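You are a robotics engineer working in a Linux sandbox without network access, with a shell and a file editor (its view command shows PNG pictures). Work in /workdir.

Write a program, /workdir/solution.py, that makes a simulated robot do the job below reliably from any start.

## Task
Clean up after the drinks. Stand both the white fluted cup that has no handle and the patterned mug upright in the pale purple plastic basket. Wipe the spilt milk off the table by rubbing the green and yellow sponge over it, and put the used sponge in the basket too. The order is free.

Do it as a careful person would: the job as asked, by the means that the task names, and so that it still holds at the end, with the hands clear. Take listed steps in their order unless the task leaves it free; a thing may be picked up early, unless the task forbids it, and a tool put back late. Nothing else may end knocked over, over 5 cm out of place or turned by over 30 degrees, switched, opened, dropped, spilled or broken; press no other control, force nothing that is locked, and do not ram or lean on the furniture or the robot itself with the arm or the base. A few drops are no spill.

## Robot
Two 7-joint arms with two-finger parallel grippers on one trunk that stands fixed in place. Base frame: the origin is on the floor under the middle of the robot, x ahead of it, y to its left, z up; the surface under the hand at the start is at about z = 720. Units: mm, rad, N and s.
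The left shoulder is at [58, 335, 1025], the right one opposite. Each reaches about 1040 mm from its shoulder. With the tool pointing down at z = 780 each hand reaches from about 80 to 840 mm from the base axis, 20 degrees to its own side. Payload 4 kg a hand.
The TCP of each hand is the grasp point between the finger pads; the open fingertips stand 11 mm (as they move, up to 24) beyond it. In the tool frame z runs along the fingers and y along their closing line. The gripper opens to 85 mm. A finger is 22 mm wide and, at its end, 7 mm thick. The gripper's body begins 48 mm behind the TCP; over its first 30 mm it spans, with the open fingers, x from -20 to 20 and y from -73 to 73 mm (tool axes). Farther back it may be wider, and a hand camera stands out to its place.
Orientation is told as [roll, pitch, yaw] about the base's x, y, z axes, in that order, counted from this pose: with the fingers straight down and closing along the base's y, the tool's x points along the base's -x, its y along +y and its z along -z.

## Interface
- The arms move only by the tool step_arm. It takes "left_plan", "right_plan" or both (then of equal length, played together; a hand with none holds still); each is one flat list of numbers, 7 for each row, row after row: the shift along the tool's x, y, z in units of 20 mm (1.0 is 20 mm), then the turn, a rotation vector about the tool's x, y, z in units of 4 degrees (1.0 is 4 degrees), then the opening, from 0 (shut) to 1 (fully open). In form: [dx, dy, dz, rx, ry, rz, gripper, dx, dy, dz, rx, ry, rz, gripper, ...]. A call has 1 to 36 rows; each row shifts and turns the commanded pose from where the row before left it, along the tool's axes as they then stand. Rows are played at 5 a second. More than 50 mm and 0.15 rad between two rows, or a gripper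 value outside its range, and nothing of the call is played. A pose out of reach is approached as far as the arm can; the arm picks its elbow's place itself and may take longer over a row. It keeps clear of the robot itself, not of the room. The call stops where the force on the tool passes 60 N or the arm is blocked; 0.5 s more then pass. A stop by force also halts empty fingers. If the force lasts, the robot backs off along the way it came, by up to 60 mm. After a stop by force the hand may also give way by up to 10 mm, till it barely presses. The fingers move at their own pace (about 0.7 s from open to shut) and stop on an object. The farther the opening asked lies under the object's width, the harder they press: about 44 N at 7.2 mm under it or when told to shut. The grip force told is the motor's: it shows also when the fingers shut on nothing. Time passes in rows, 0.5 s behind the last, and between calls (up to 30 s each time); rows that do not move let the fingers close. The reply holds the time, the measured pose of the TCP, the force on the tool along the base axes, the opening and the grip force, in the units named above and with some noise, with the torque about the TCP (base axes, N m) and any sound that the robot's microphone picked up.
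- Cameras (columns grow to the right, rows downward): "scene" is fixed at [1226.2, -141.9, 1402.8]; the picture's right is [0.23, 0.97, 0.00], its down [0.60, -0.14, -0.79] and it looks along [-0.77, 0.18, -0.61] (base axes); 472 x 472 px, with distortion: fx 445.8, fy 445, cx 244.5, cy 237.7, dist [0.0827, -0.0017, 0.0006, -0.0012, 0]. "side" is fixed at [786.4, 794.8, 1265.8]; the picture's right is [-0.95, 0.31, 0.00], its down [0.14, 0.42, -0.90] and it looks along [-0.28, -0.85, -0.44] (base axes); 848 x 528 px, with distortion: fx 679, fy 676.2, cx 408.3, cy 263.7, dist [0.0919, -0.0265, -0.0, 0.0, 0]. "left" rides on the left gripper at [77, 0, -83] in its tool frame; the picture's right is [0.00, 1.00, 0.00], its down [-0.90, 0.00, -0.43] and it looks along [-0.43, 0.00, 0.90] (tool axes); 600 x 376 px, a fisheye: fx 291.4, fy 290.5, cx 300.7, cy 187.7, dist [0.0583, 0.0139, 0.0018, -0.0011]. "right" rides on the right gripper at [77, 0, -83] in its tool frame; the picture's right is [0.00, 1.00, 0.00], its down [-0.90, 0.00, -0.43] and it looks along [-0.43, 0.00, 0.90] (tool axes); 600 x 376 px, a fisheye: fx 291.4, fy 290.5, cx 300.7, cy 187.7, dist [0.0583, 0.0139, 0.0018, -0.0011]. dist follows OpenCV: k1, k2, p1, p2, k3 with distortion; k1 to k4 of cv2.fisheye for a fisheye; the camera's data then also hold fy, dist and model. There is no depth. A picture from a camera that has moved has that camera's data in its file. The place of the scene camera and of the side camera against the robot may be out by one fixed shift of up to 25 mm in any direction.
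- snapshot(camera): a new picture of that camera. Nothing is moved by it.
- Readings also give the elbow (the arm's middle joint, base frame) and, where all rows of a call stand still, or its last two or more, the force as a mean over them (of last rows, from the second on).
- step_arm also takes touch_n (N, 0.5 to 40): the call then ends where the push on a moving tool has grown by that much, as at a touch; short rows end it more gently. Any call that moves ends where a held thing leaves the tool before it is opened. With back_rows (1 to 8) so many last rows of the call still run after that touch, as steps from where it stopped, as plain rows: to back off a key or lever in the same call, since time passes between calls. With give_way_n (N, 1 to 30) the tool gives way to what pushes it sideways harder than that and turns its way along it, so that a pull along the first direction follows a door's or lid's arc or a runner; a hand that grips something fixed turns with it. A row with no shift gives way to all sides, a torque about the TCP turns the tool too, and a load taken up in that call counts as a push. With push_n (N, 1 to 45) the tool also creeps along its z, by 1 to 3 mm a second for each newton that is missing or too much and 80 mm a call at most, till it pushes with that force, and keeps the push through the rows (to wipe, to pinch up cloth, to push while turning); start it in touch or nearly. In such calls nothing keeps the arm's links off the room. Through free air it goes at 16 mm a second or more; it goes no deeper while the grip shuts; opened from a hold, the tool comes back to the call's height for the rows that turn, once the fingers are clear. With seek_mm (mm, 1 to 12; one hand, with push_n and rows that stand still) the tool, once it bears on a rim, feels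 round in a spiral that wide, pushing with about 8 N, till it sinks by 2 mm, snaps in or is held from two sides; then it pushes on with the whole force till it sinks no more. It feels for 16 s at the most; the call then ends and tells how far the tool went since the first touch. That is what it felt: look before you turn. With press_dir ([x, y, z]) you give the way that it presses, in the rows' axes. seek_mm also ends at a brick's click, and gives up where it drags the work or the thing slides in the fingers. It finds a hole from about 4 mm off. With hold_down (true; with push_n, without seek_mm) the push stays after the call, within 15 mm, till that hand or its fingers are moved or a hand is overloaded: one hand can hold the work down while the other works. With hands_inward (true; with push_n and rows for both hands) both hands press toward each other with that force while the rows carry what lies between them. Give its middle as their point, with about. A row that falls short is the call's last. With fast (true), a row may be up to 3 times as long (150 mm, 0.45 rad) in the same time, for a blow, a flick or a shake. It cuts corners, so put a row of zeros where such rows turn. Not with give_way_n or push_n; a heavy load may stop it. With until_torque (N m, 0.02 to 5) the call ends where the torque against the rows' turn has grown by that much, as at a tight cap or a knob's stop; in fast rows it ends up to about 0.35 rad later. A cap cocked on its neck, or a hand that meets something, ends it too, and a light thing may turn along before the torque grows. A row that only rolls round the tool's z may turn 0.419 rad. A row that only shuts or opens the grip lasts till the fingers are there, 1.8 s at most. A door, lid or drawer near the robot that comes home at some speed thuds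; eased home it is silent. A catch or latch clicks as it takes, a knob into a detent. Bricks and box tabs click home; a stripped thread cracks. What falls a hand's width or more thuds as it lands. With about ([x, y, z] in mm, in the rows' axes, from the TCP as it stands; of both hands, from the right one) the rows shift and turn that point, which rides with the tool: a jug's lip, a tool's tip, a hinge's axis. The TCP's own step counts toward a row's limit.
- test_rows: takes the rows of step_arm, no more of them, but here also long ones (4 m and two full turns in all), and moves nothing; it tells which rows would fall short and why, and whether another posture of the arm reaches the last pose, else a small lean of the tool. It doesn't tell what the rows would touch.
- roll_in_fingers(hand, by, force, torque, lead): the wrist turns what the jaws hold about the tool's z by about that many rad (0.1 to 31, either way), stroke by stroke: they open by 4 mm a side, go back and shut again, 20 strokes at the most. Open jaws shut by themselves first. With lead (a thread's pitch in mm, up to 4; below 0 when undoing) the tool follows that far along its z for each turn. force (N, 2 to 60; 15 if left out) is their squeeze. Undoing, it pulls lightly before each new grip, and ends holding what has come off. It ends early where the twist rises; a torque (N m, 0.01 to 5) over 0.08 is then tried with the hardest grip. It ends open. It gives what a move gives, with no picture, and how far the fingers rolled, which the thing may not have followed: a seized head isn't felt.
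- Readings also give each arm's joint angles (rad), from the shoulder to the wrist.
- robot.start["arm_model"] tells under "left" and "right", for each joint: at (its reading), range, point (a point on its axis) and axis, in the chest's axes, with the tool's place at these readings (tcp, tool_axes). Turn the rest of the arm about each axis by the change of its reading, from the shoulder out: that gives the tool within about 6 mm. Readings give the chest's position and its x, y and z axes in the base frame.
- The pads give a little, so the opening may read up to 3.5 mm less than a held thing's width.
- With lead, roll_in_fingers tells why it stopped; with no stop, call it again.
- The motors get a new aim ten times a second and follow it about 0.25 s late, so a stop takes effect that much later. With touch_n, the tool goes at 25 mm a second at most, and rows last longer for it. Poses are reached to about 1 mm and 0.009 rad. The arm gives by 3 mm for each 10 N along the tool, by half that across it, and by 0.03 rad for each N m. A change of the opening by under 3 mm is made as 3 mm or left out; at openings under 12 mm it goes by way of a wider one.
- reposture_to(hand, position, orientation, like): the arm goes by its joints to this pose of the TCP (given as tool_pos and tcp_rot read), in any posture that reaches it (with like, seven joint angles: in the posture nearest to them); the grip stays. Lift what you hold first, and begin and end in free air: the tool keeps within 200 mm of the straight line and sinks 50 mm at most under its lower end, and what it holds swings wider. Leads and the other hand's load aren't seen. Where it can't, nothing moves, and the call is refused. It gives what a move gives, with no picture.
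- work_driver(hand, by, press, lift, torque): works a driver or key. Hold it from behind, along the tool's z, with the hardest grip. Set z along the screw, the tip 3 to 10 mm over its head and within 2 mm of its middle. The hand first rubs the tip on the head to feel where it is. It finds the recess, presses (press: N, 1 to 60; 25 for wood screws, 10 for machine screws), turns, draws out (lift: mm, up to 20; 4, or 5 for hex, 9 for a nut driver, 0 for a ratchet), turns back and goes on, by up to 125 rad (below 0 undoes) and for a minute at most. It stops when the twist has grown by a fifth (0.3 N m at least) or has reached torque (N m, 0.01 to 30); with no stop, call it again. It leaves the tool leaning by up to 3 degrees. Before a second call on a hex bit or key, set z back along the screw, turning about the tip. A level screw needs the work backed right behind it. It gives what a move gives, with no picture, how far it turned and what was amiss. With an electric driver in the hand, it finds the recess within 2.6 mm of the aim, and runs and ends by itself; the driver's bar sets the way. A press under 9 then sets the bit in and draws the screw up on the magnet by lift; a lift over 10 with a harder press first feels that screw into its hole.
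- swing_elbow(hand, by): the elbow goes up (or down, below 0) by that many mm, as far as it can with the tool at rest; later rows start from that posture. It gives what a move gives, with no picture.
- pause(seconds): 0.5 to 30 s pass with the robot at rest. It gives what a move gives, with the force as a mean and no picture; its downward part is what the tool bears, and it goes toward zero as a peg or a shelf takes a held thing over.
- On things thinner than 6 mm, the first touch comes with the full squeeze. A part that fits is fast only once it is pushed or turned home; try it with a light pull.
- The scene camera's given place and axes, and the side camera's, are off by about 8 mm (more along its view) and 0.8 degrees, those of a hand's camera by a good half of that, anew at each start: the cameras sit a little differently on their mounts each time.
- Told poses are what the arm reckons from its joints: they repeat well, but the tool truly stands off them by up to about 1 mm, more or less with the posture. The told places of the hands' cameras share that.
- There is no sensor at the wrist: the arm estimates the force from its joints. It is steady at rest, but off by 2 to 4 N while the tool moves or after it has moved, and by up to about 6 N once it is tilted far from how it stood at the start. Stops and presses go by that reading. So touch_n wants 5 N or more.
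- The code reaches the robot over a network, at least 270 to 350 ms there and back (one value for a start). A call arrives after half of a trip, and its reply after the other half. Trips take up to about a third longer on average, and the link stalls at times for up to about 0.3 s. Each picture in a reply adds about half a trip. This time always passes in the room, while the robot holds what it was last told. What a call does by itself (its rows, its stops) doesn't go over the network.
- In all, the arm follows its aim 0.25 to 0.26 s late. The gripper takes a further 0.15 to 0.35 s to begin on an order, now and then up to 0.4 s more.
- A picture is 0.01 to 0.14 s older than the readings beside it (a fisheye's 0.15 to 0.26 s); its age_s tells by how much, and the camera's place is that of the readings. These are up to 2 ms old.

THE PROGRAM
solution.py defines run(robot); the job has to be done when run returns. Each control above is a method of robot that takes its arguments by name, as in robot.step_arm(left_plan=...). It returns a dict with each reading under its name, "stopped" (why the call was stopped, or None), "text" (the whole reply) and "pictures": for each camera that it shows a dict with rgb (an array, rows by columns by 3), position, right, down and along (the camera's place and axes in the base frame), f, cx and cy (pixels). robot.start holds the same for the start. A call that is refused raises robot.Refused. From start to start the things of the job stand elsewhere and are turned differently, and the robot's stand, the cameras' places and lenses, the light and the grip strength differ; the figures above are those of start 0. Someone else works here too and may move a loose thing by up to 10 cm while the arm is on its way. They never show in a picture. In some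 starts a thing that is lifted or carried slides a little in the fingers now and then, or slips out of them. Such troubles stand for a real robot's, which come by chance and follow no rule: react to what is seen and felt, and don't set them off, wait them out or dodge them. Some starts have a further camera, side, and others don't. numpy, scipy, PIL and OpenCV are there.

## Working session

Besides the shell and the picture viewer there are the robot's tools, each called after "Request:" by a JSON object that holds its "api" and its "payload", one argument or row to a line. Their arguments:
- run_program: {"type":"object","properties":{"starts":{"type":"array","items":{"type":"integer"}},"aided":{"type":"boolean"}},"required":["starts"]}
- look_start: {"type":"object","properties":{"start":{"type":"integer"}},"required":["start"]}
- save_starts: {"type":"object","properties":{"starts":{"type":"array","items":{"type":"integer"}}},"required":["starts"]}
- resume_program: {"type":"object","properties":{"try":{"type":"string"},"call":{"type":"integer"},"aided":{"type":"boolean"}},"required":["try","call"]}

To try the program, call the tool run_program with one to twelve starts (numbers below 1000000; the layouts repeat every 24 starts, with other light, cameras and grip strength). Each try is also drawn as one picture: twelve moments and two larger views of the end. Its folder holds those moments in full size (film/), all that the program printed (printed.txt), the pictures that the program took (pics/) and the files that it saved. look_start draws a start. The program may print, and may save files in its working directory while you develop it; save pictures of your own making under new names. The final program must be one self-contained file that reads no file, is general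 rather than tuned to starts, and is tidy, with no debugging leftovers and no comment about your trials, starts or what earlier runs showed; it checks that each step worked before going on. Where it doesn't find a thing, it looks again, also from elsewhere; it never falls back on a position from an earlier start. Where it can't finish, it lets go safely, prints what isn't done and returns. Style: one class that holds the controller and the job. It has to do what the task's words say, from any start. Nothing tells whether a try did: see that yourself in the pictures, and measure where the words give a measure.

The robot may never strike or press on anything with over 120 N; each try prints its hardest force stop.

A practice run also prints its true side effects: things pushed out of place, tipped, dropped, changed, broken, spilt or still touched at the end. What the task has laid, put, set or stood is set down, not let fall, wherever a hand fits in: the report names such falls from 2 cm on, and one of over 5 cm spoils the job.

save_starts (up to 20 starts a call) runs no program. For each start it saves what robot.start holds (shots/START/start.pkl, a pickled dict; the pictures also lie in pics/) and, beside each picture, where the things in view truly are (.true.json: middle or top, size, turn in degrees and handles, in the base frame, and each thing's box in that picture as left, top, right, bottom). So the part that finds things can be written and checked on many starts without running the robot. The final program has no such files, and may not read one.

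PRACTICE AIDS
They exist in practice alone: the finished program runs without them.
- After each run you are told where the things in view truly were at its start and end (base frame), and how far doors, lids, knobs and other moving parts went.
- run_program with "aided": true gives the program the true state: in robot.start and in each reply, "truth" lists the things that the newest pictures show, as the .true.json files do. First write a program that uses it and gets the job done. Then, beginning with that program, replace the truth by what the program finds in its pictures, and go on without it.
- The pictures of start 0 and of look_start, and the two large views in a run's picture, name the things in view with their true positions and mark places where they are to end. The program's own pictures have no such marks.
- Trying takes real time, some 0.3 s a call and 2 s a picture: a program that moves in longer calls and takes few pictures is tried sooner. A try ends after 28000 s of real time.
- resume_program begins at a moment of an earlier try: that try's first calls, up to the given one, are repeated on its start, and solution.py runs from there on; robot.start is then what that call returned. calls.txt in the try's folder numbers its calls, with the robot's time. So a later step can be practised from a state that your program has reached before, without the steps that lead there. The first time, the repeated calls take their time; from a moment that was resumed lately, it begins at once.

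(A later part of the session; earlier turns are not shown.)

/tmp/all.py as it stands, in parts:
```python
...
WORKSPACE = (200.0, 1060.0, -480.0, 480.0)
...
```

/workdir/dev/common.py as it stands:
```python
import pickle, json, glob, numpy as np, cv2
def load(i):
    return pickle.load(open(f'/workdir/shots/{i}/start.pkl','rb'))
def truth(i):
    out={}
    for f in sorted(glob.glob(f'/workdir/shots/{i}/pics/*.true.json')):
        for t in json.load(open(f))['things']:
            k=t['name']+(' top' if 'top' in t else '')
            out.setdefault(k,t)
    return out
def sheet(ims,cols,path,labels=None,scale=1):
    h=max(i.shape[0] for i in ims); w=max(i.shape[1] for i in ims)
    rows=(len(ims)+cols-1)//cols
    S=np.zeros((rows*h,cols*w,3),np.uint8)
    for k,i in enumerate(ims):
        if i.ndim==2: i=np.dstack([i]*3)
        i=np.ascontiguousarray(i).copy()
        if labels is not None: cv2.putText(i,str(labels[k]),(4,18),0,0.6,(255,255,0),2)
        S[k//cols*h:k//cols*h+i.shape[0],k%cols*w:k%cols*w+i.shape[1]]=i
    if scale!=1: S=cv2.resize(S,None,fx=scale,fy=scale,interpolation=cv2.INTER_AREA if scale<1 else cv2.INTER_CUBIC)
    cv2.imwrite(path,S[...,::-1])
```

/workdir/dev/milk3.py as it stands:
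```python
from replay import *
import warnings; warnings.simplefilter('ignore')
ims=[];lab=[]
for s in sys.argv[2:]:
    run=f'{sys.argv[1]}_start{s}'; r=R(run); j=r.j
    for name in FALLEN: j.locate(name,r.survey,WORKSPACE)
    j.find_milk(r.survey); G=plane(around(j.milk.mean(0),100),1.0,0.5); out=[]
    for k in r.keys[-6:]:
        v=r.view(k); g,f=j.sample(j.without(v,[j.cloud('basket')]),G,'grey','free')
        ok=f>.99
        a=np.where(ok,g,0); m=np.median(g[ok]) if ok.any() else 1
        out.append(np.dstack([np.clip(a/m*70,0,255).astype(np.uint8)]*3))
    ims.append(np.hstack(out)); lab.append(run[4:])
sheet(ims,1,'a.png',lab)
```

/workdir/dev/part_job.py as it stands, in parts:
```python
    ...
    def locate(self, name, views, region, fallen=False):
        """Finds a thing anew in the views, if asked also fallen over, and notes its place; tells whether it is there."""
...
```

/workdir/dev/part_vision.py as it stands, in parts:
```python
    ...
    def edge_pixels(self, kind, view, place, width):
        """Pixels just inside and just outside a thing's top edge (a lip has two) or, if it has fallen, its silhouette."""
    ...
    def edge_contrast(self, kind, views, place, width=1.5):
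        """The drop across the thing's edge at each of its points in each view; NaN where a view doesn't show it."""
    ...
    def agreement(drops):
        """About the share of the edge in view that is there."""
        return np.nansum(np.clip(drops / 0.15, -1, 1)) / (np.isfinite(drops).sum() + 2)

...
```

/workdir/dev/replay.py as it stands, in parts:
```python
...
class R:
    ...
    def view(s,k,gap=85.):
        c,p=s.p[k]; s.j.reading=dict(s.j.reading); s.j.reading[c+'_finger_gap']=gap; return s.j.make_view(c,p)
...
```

View /workdir/dev/a.png

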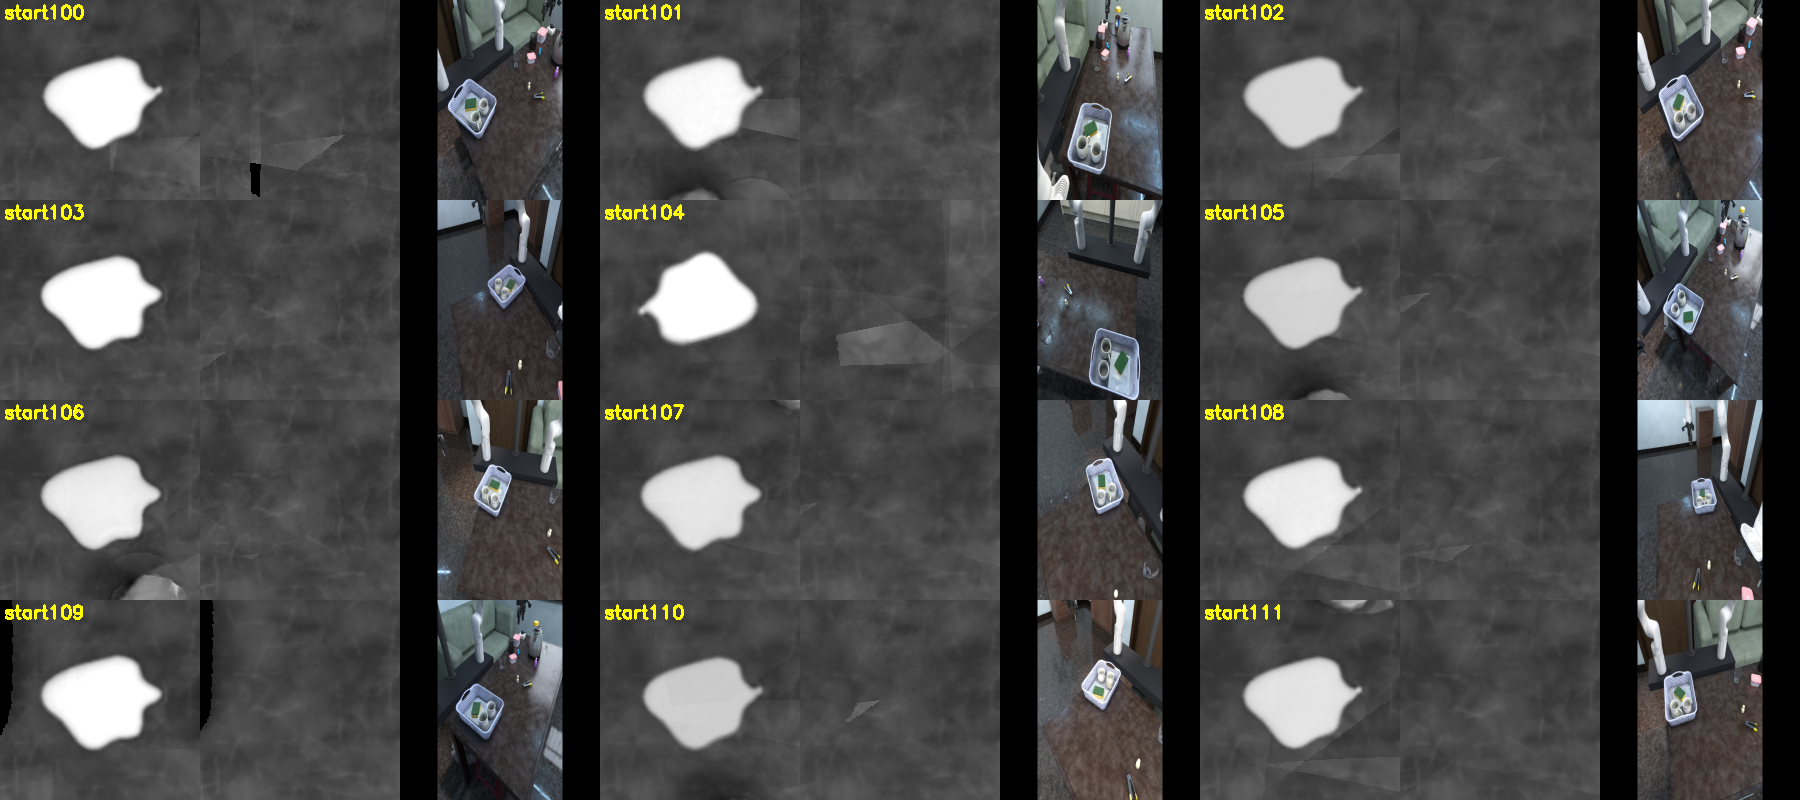

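View /workdir/runs/036_start101/film.png

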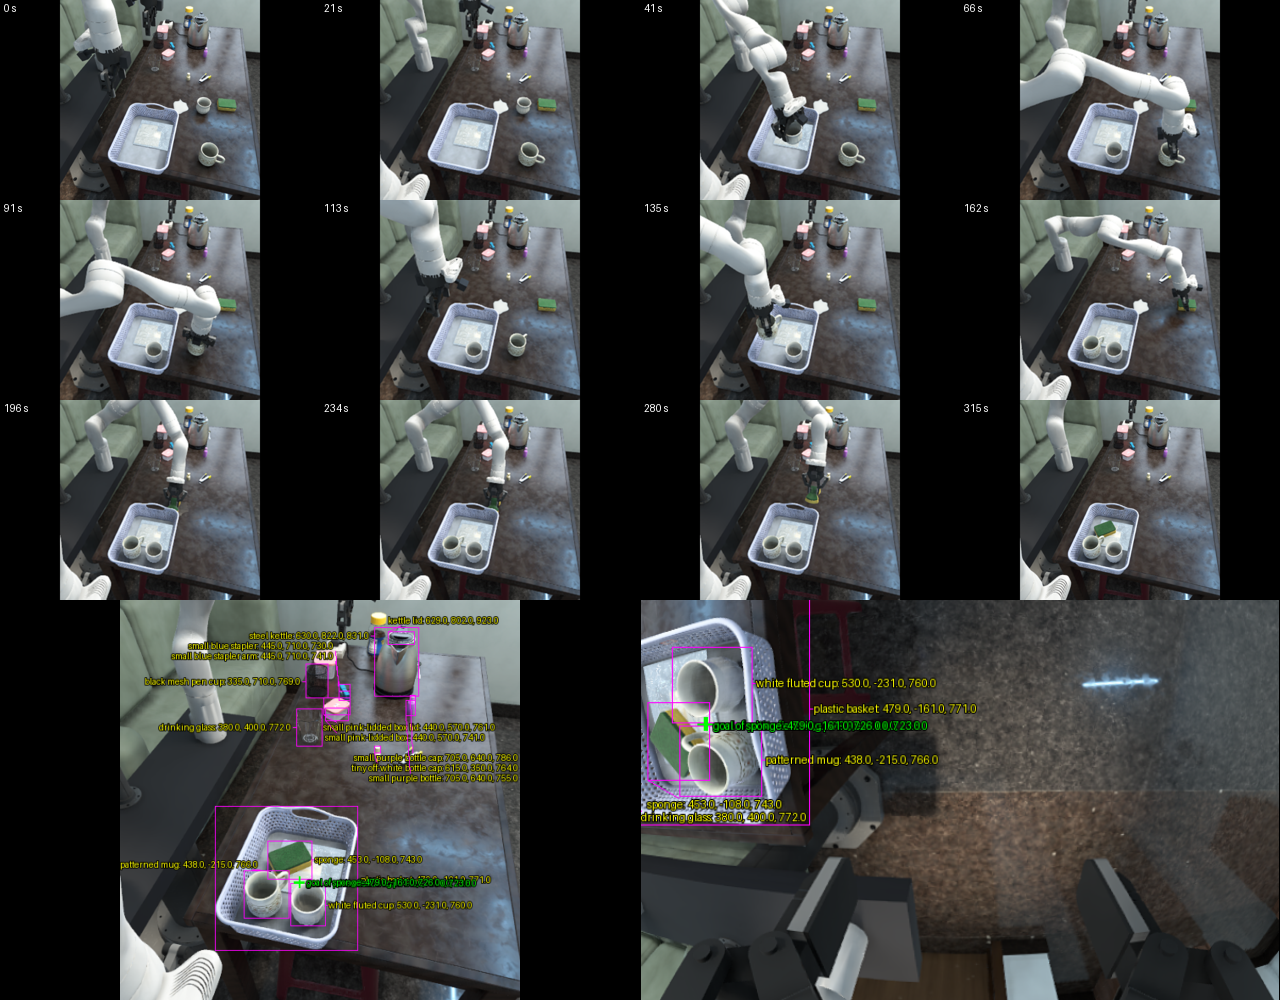

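```bash
cd /workdir/dev; python milk3.py 036 100 104 110; ls ../runs/036_start101/pics | grep png | tr '\n' ' '; grep -n "def edge_contrast" -A32 ../solution.py; grep -n "def make_view" -A36 ../solution.py; grep -n "def look(" -A16 ../solution.py;  grep -n "def without" -A16 ../solution.py; grep -n "def project" -A14 ../solution.py
```

```text
000_left.png 000_right.png 000_scene.png 000_side.png 002_left.png 003_right.png 006_left.png 007_right.png 009_left.png 010_right.png 015_left.png 018_left.png 026_left.png 031_left.png 035_right.png 038_right.png 046_right.png 052_right.png 055_left.png 056_right.png 059_left.png 060_right.png 062_left.png 063_right.png 067_right.png 069_right.png 077_right.png 079_right.png 086_right.png 090_left.png 092_left.png 109_left.png 121_left.png 133_left.png 135_left.png 140_left.png 142_left.png 143_right.png 145_left.png 146_right.png 149_left.png 150_right.png 587:    def edge_contrast(self, kind, views, place, width=1.5):
588-        """The drop across the thing's edge at each of its points in each view; NaN where a view doesn't show it."""
589-        if kind in SPONGE:
590-            channel, scale = "green" if kind == "sponge" else "vivid", 1.5
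591-        else:
592-            channel, scale = "cream" if kind in LYING else "grey", 150
593-        drops = []
594-        for view in views:
595-            image, free = self.at_pixels(view, self.edge_pixels(kind, view, place, width), channel, "free")
596-            drops.append(np.where(free.min(0) > 0.99, (image[::2] - image[1::2]).max(0) / scale, np.nan))
597-        return np.array(drops)
598-
599-    @staticmethod
600-    def agreement(drops):
601-        """About the share of the edge in view that is there."""
602-        return np.nansum(np.clip(drops / 0.15, -1, 1)) / (np.isfinite(drops).sum() + 2)
603-
604-    def refine(self, kind, views, place, free_height=False):
605-        """Moves the thing's edge onto the pictures'; gives the place, the share of the edge found and the share seen."""
606-        scale = np.diag([2.0, 2.0, 3.0, 0.015 if kind == "basket" else 0.04 if kind in FALLEN else 0.12])
607-        scale = scale[[True, True, free_height, kind not in LIP_HEIGHT]]
608-        simplex = np.r_[np.zeros((1, len(scale))), np.eye(len(scale))]
609-        for width in (2.5, 1.2):
610-            def loss(x):
611-                drops = self.edge_contrast(kind, views, place + x @ scale, width)
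612-                return -np.nansum(drops) / (np.isfinite(drops).sum() + 10)
613-            options = {"initial_simplex": simplex, "xatol": 0.05, "fatol": 1.0, "maxfev": 120}
614-            place = place + minimize(loss, simplex[0], method="Nelder-Mead", options=options).x @ scale
615-        drops = self.edge_contrast(kind, views, place)
616-        return place, self.agreement(drops), np.isfinite(drops).mean(1).sum()
617-
618-    def handle_direction(self, views, place):
619-        """Where the mug's handle stands out as a bright ridge, and how clearly."""
340:    def make_view(self, hand, picture):
341-        """A picture with the channels that are searched and a mask of what the own fingers leave free."""
342-        view = dict(picture, hand=hand)
343-        u, _, v = np.linalg.svd(np.array([picture["right"], picture["down"], picture["along"]], float).T)
344-        view["axes"] = u @ v
345-        rgb = picture["rgb"].astype(np.float32)
346-        red, green, blue = np.moveaxis(rgb, 2, 0)
347-        view["grey"] = rgb.mean(2)
348-        view["light"] = np.log(view["grey"] + 10)
349-        view["pale"] = np.float32(view["light"] > np.percentile(view["light"], 20) + 0.6)
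350-        view["cream"] = view["grey"] + blur(3 * ((red + green) / 2 - blue), 0.7)
351-        view["green"] = blur(3 * (green - np.maximum(red, blue)) / (view["grey"] + 20), 0.7)
352-        view["vivid"] = blur(3 * (green - blue) / (view["grey"] + 20), 0.7)
353-        nearby = cv2.dilate(view["vivid"], np.ones((31, 31)))  # for where yellow is burnt out to white
354-        view["yellowish"] = np.float32(np.where(green > 240, nearby, view["vivid"]) > 0.45)
355-        view["warm"] = blur(np.log((red + 10) / (blue + 10)), 0.7)
356-        view["free"] = np.ones(red.shape, np.float32)
357-        shut = 1 - self.gap(hand) / FULL_OPENING
358-        finger = (np.array([[85, 37], [140, 37], [215, 100], [280, 200], [60, 200]])
359-                  - shut * np.array([[110, 25], [100, 25], [90, 25], [70, 0], [100, 0]]))
360-        for sign in (1, -1):
361-            cv2.fillPoly(view["free"], [np.int32(finger * [sign, 1] + [view["cx"], view["cy"]])], 0)
362-        view["free"][-22:] = 0
363-        return view
364-
365-    def look(self, hand):
366-        view = self.make_view(hand, self.robot.snapshot(camera=hand)["pictures"][hand])
367-        if self.held and hand == self.active:
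368-            return self.without(view, [to_base(self.surface(self.kind[self.held]), self.held_place(self.pose[hand]))], 8)
369-        return view
370-
371-    def camera_frame(self, view, mount=None):
372-        mount = self.mount[view["hand"]] if mount is None else mount
373-        axes = view["axes"]
374-        return view["position"] + axes @ mount[:3], axes @ Rotation.from_rotvec(mount[3:]).as_matrix()
375-
376-    def project(self, view, points):
365:    def look(self, hand):
366-        view = self.make_view(hand, self.robot.snapshot(camera=hand)["pictures"][hand])
367-        if self.held and hand == self.active:
368-            return self.without(view, [to_base(self.surface(self.kind[self.held]), self.held_place(self.pose[hand]))], 8)
369-        return view
370-
371-    def camera_frame(self, view, mount=None):
372-        mount = self.mount[view["hand"]] if mount is None else mount
373-        axes = view["axes"]
374-        return view["position"] + axes @ mount[:3], axes @ Rotation.from_rotvec(mount[3:]).as_matrix()
375-
376-    def project(self, view, points):
377-        origin, axes = self.camera_frame(view)
378-        x, y, z = np.moveaxis(((points - origin) @ axes).astype(np.float32), -1, 0)
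379-        radius = np.hypot(x, y) + 1e-6
380-        angle = np.minimum(np.arctan2(radius, z), 1.5)
381-        k = [float(value) for value in view["dist"]]
401:    def without(self, view, clouds, margin=4):
402-        """The view with the outlines of these point clouds masked out."""
403-        free = view["free"].copy()
404-        for cloud in clouds:
405-            hull = cv2.convexHull(np.int32(np.round(self.project(view, cloud))))
406-            cv2.fillPoly(free, [hull], 0)
407-            cv2.polylines(free, [hull], True, 0, 2 * margin)
408-        return dict(view, free=free)
409-
410-    def calibrate(self, views):
411-        """Finds how the hand cameras sit on their mounts, by making the views agree on the table's grain."""
412-        cell, half, reach = 2.0, 12, 8
413-        grid = plane(WORKSPACE, cell, 0.0)
414-        grain, usable = [], []
415-        for view in views:
416-            light, free = self.sample(view, grid, "light", "free")
417-            grain.append(blur(light, 1.0) - blur(light, 4.0))
376:    def project(self, view, points):
377-        origin, axes = self.camera_frame(view)
378-        x, y, z = np.moveaxis(((points - origin) @ axes).astype(np.float32), -1, 0)
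379-        radius = np.hypot(x, y) + 1e-6
380-        angle = np.minimum(np.arctan2(radius, z), 1.5)
381-        k = [float(value) for value in view["dist"]]
382-        if view.get("model") == "fisheye":
383-            t = angle * angle
384-            scale = angle * (1 + t * (k[0] + t * (k[1] + t * (k[2] + t * k[3])))) / radius
385-        else:
386-            slope = np.tan(np.minimum(angle, 0.9))
387-            scale = slope * (1 + slope ** 2 * (k[0] + slope ** 2 * k[1])) / radius
388-        return np.stack([view["cx"] + view["f"] * scale * x, view["cy"] + view["fy"] * scale * y], -1)
389-
390-    @staticmethod
```

View /workdir/dev/a.png

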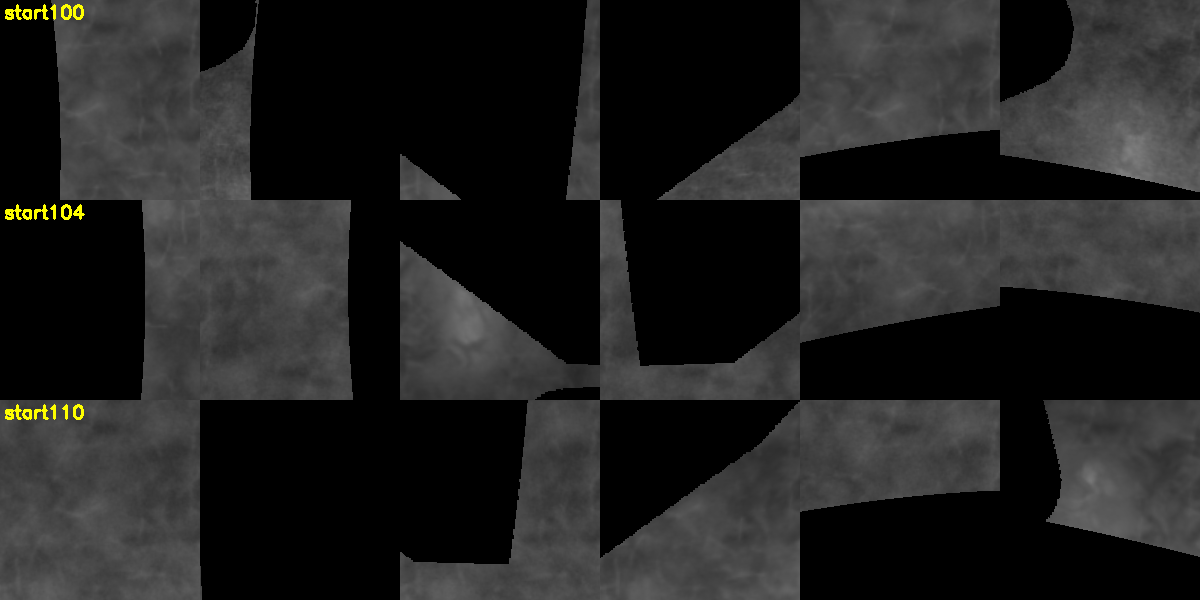

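```bash
cd /workdir/dev; cat > fa.py <<'EOF'
from replay import *
r=R('036_start101'); j=r.j
j.locate('basket',r.survey,WORKSPACE); print(j.places['basket'], j.mount)
out=[]
for k in (46,77):
    v=r.view(k,5.)
    px=j.edge_pixels('basket',v,j.places['basket'],2.5); d=j.edge_contrast('basket',[v],j.places['basket'],2.5)
    print(k,np.isfinite(d).mean(),j.agreement(d))
    im=cv2.resize(v['rgb'],None,fx=2,fy=2)
    for p,x in zip(px[:2].mean(0),d[0]):
        if np.isfinite(x): cv2.circle(im,(int(2*p[0]),int(2*p[1])),2,(0,255,0) if x>.1 else (255,0,0),-1)
    out.append(im)
cv2.imwrite('a.png',np.vstack(out)[...,::-1])
EOF
python fa.py
```

```text
[ 479.11 -159.94  720.     -1.58] {'left': array([-1.77,  0.72, -9.33, -0.  ,  0.  , -0.  ]), 'right': array([-2.24,  1.24,  6.72, -0.  , -0.01, -0.  ])}
46 0.5801886792452831 0.16069964599609374
77 0.4056603773584906 0.9361308704723011
```

View /workdir/dev/a.png

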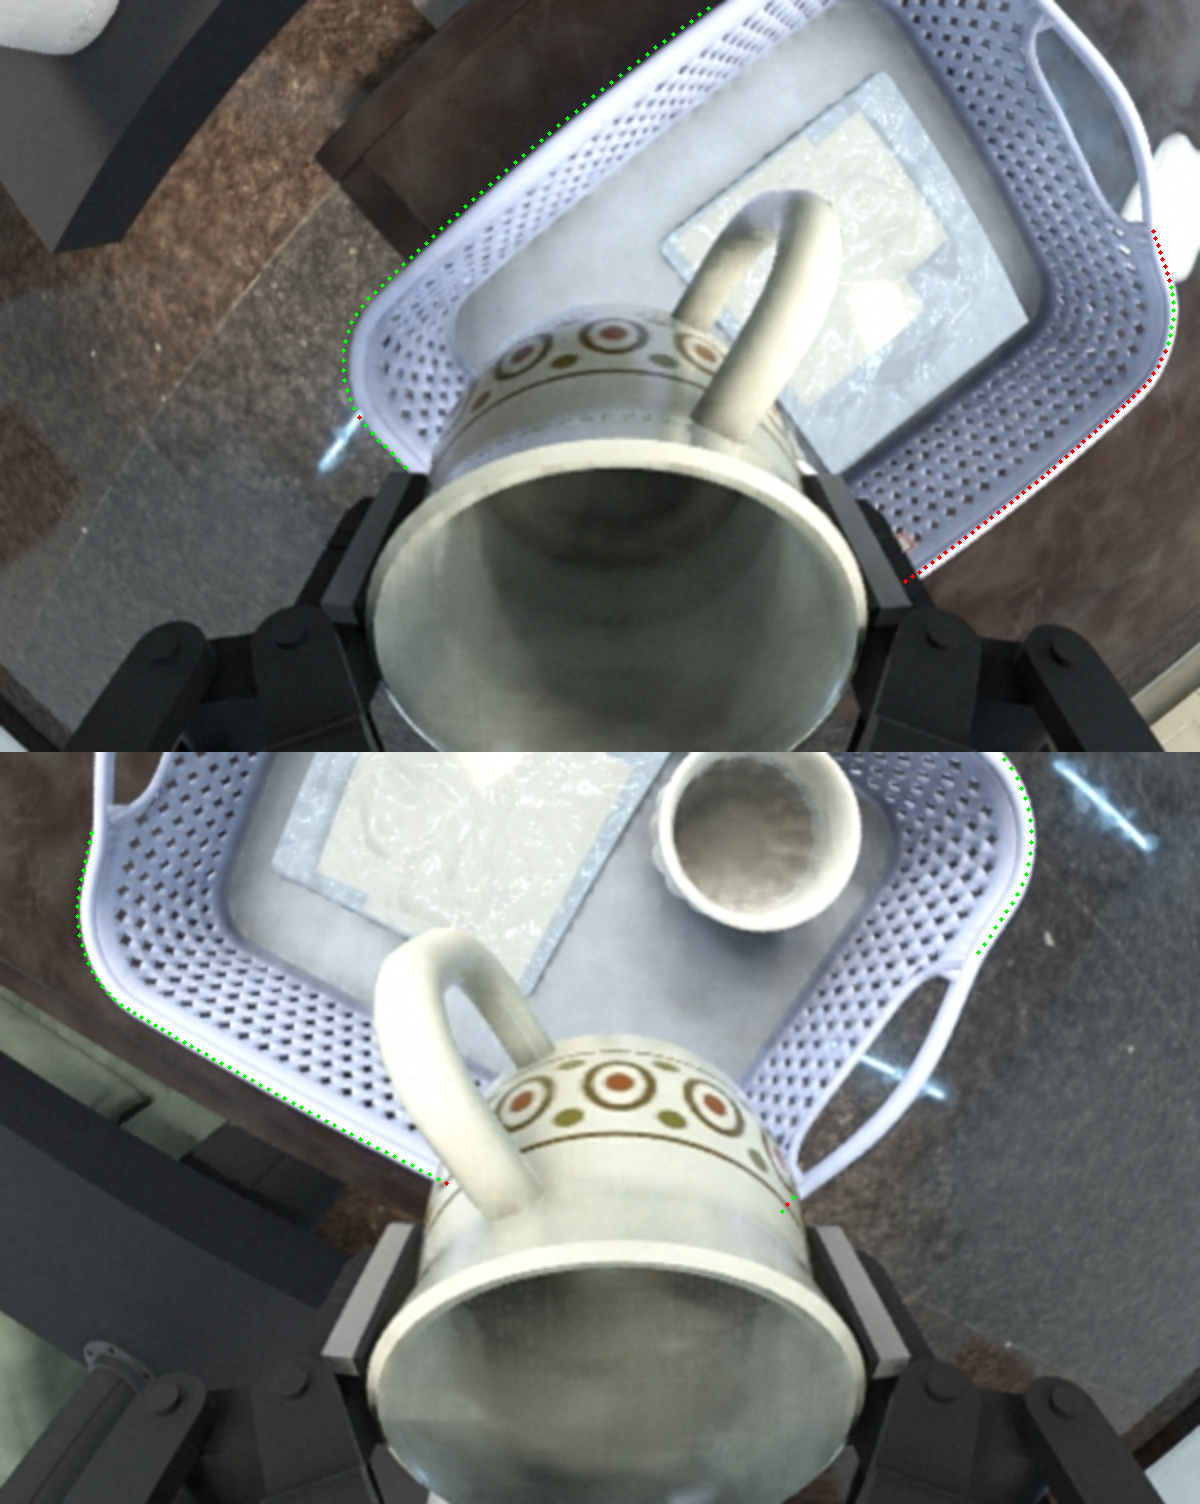

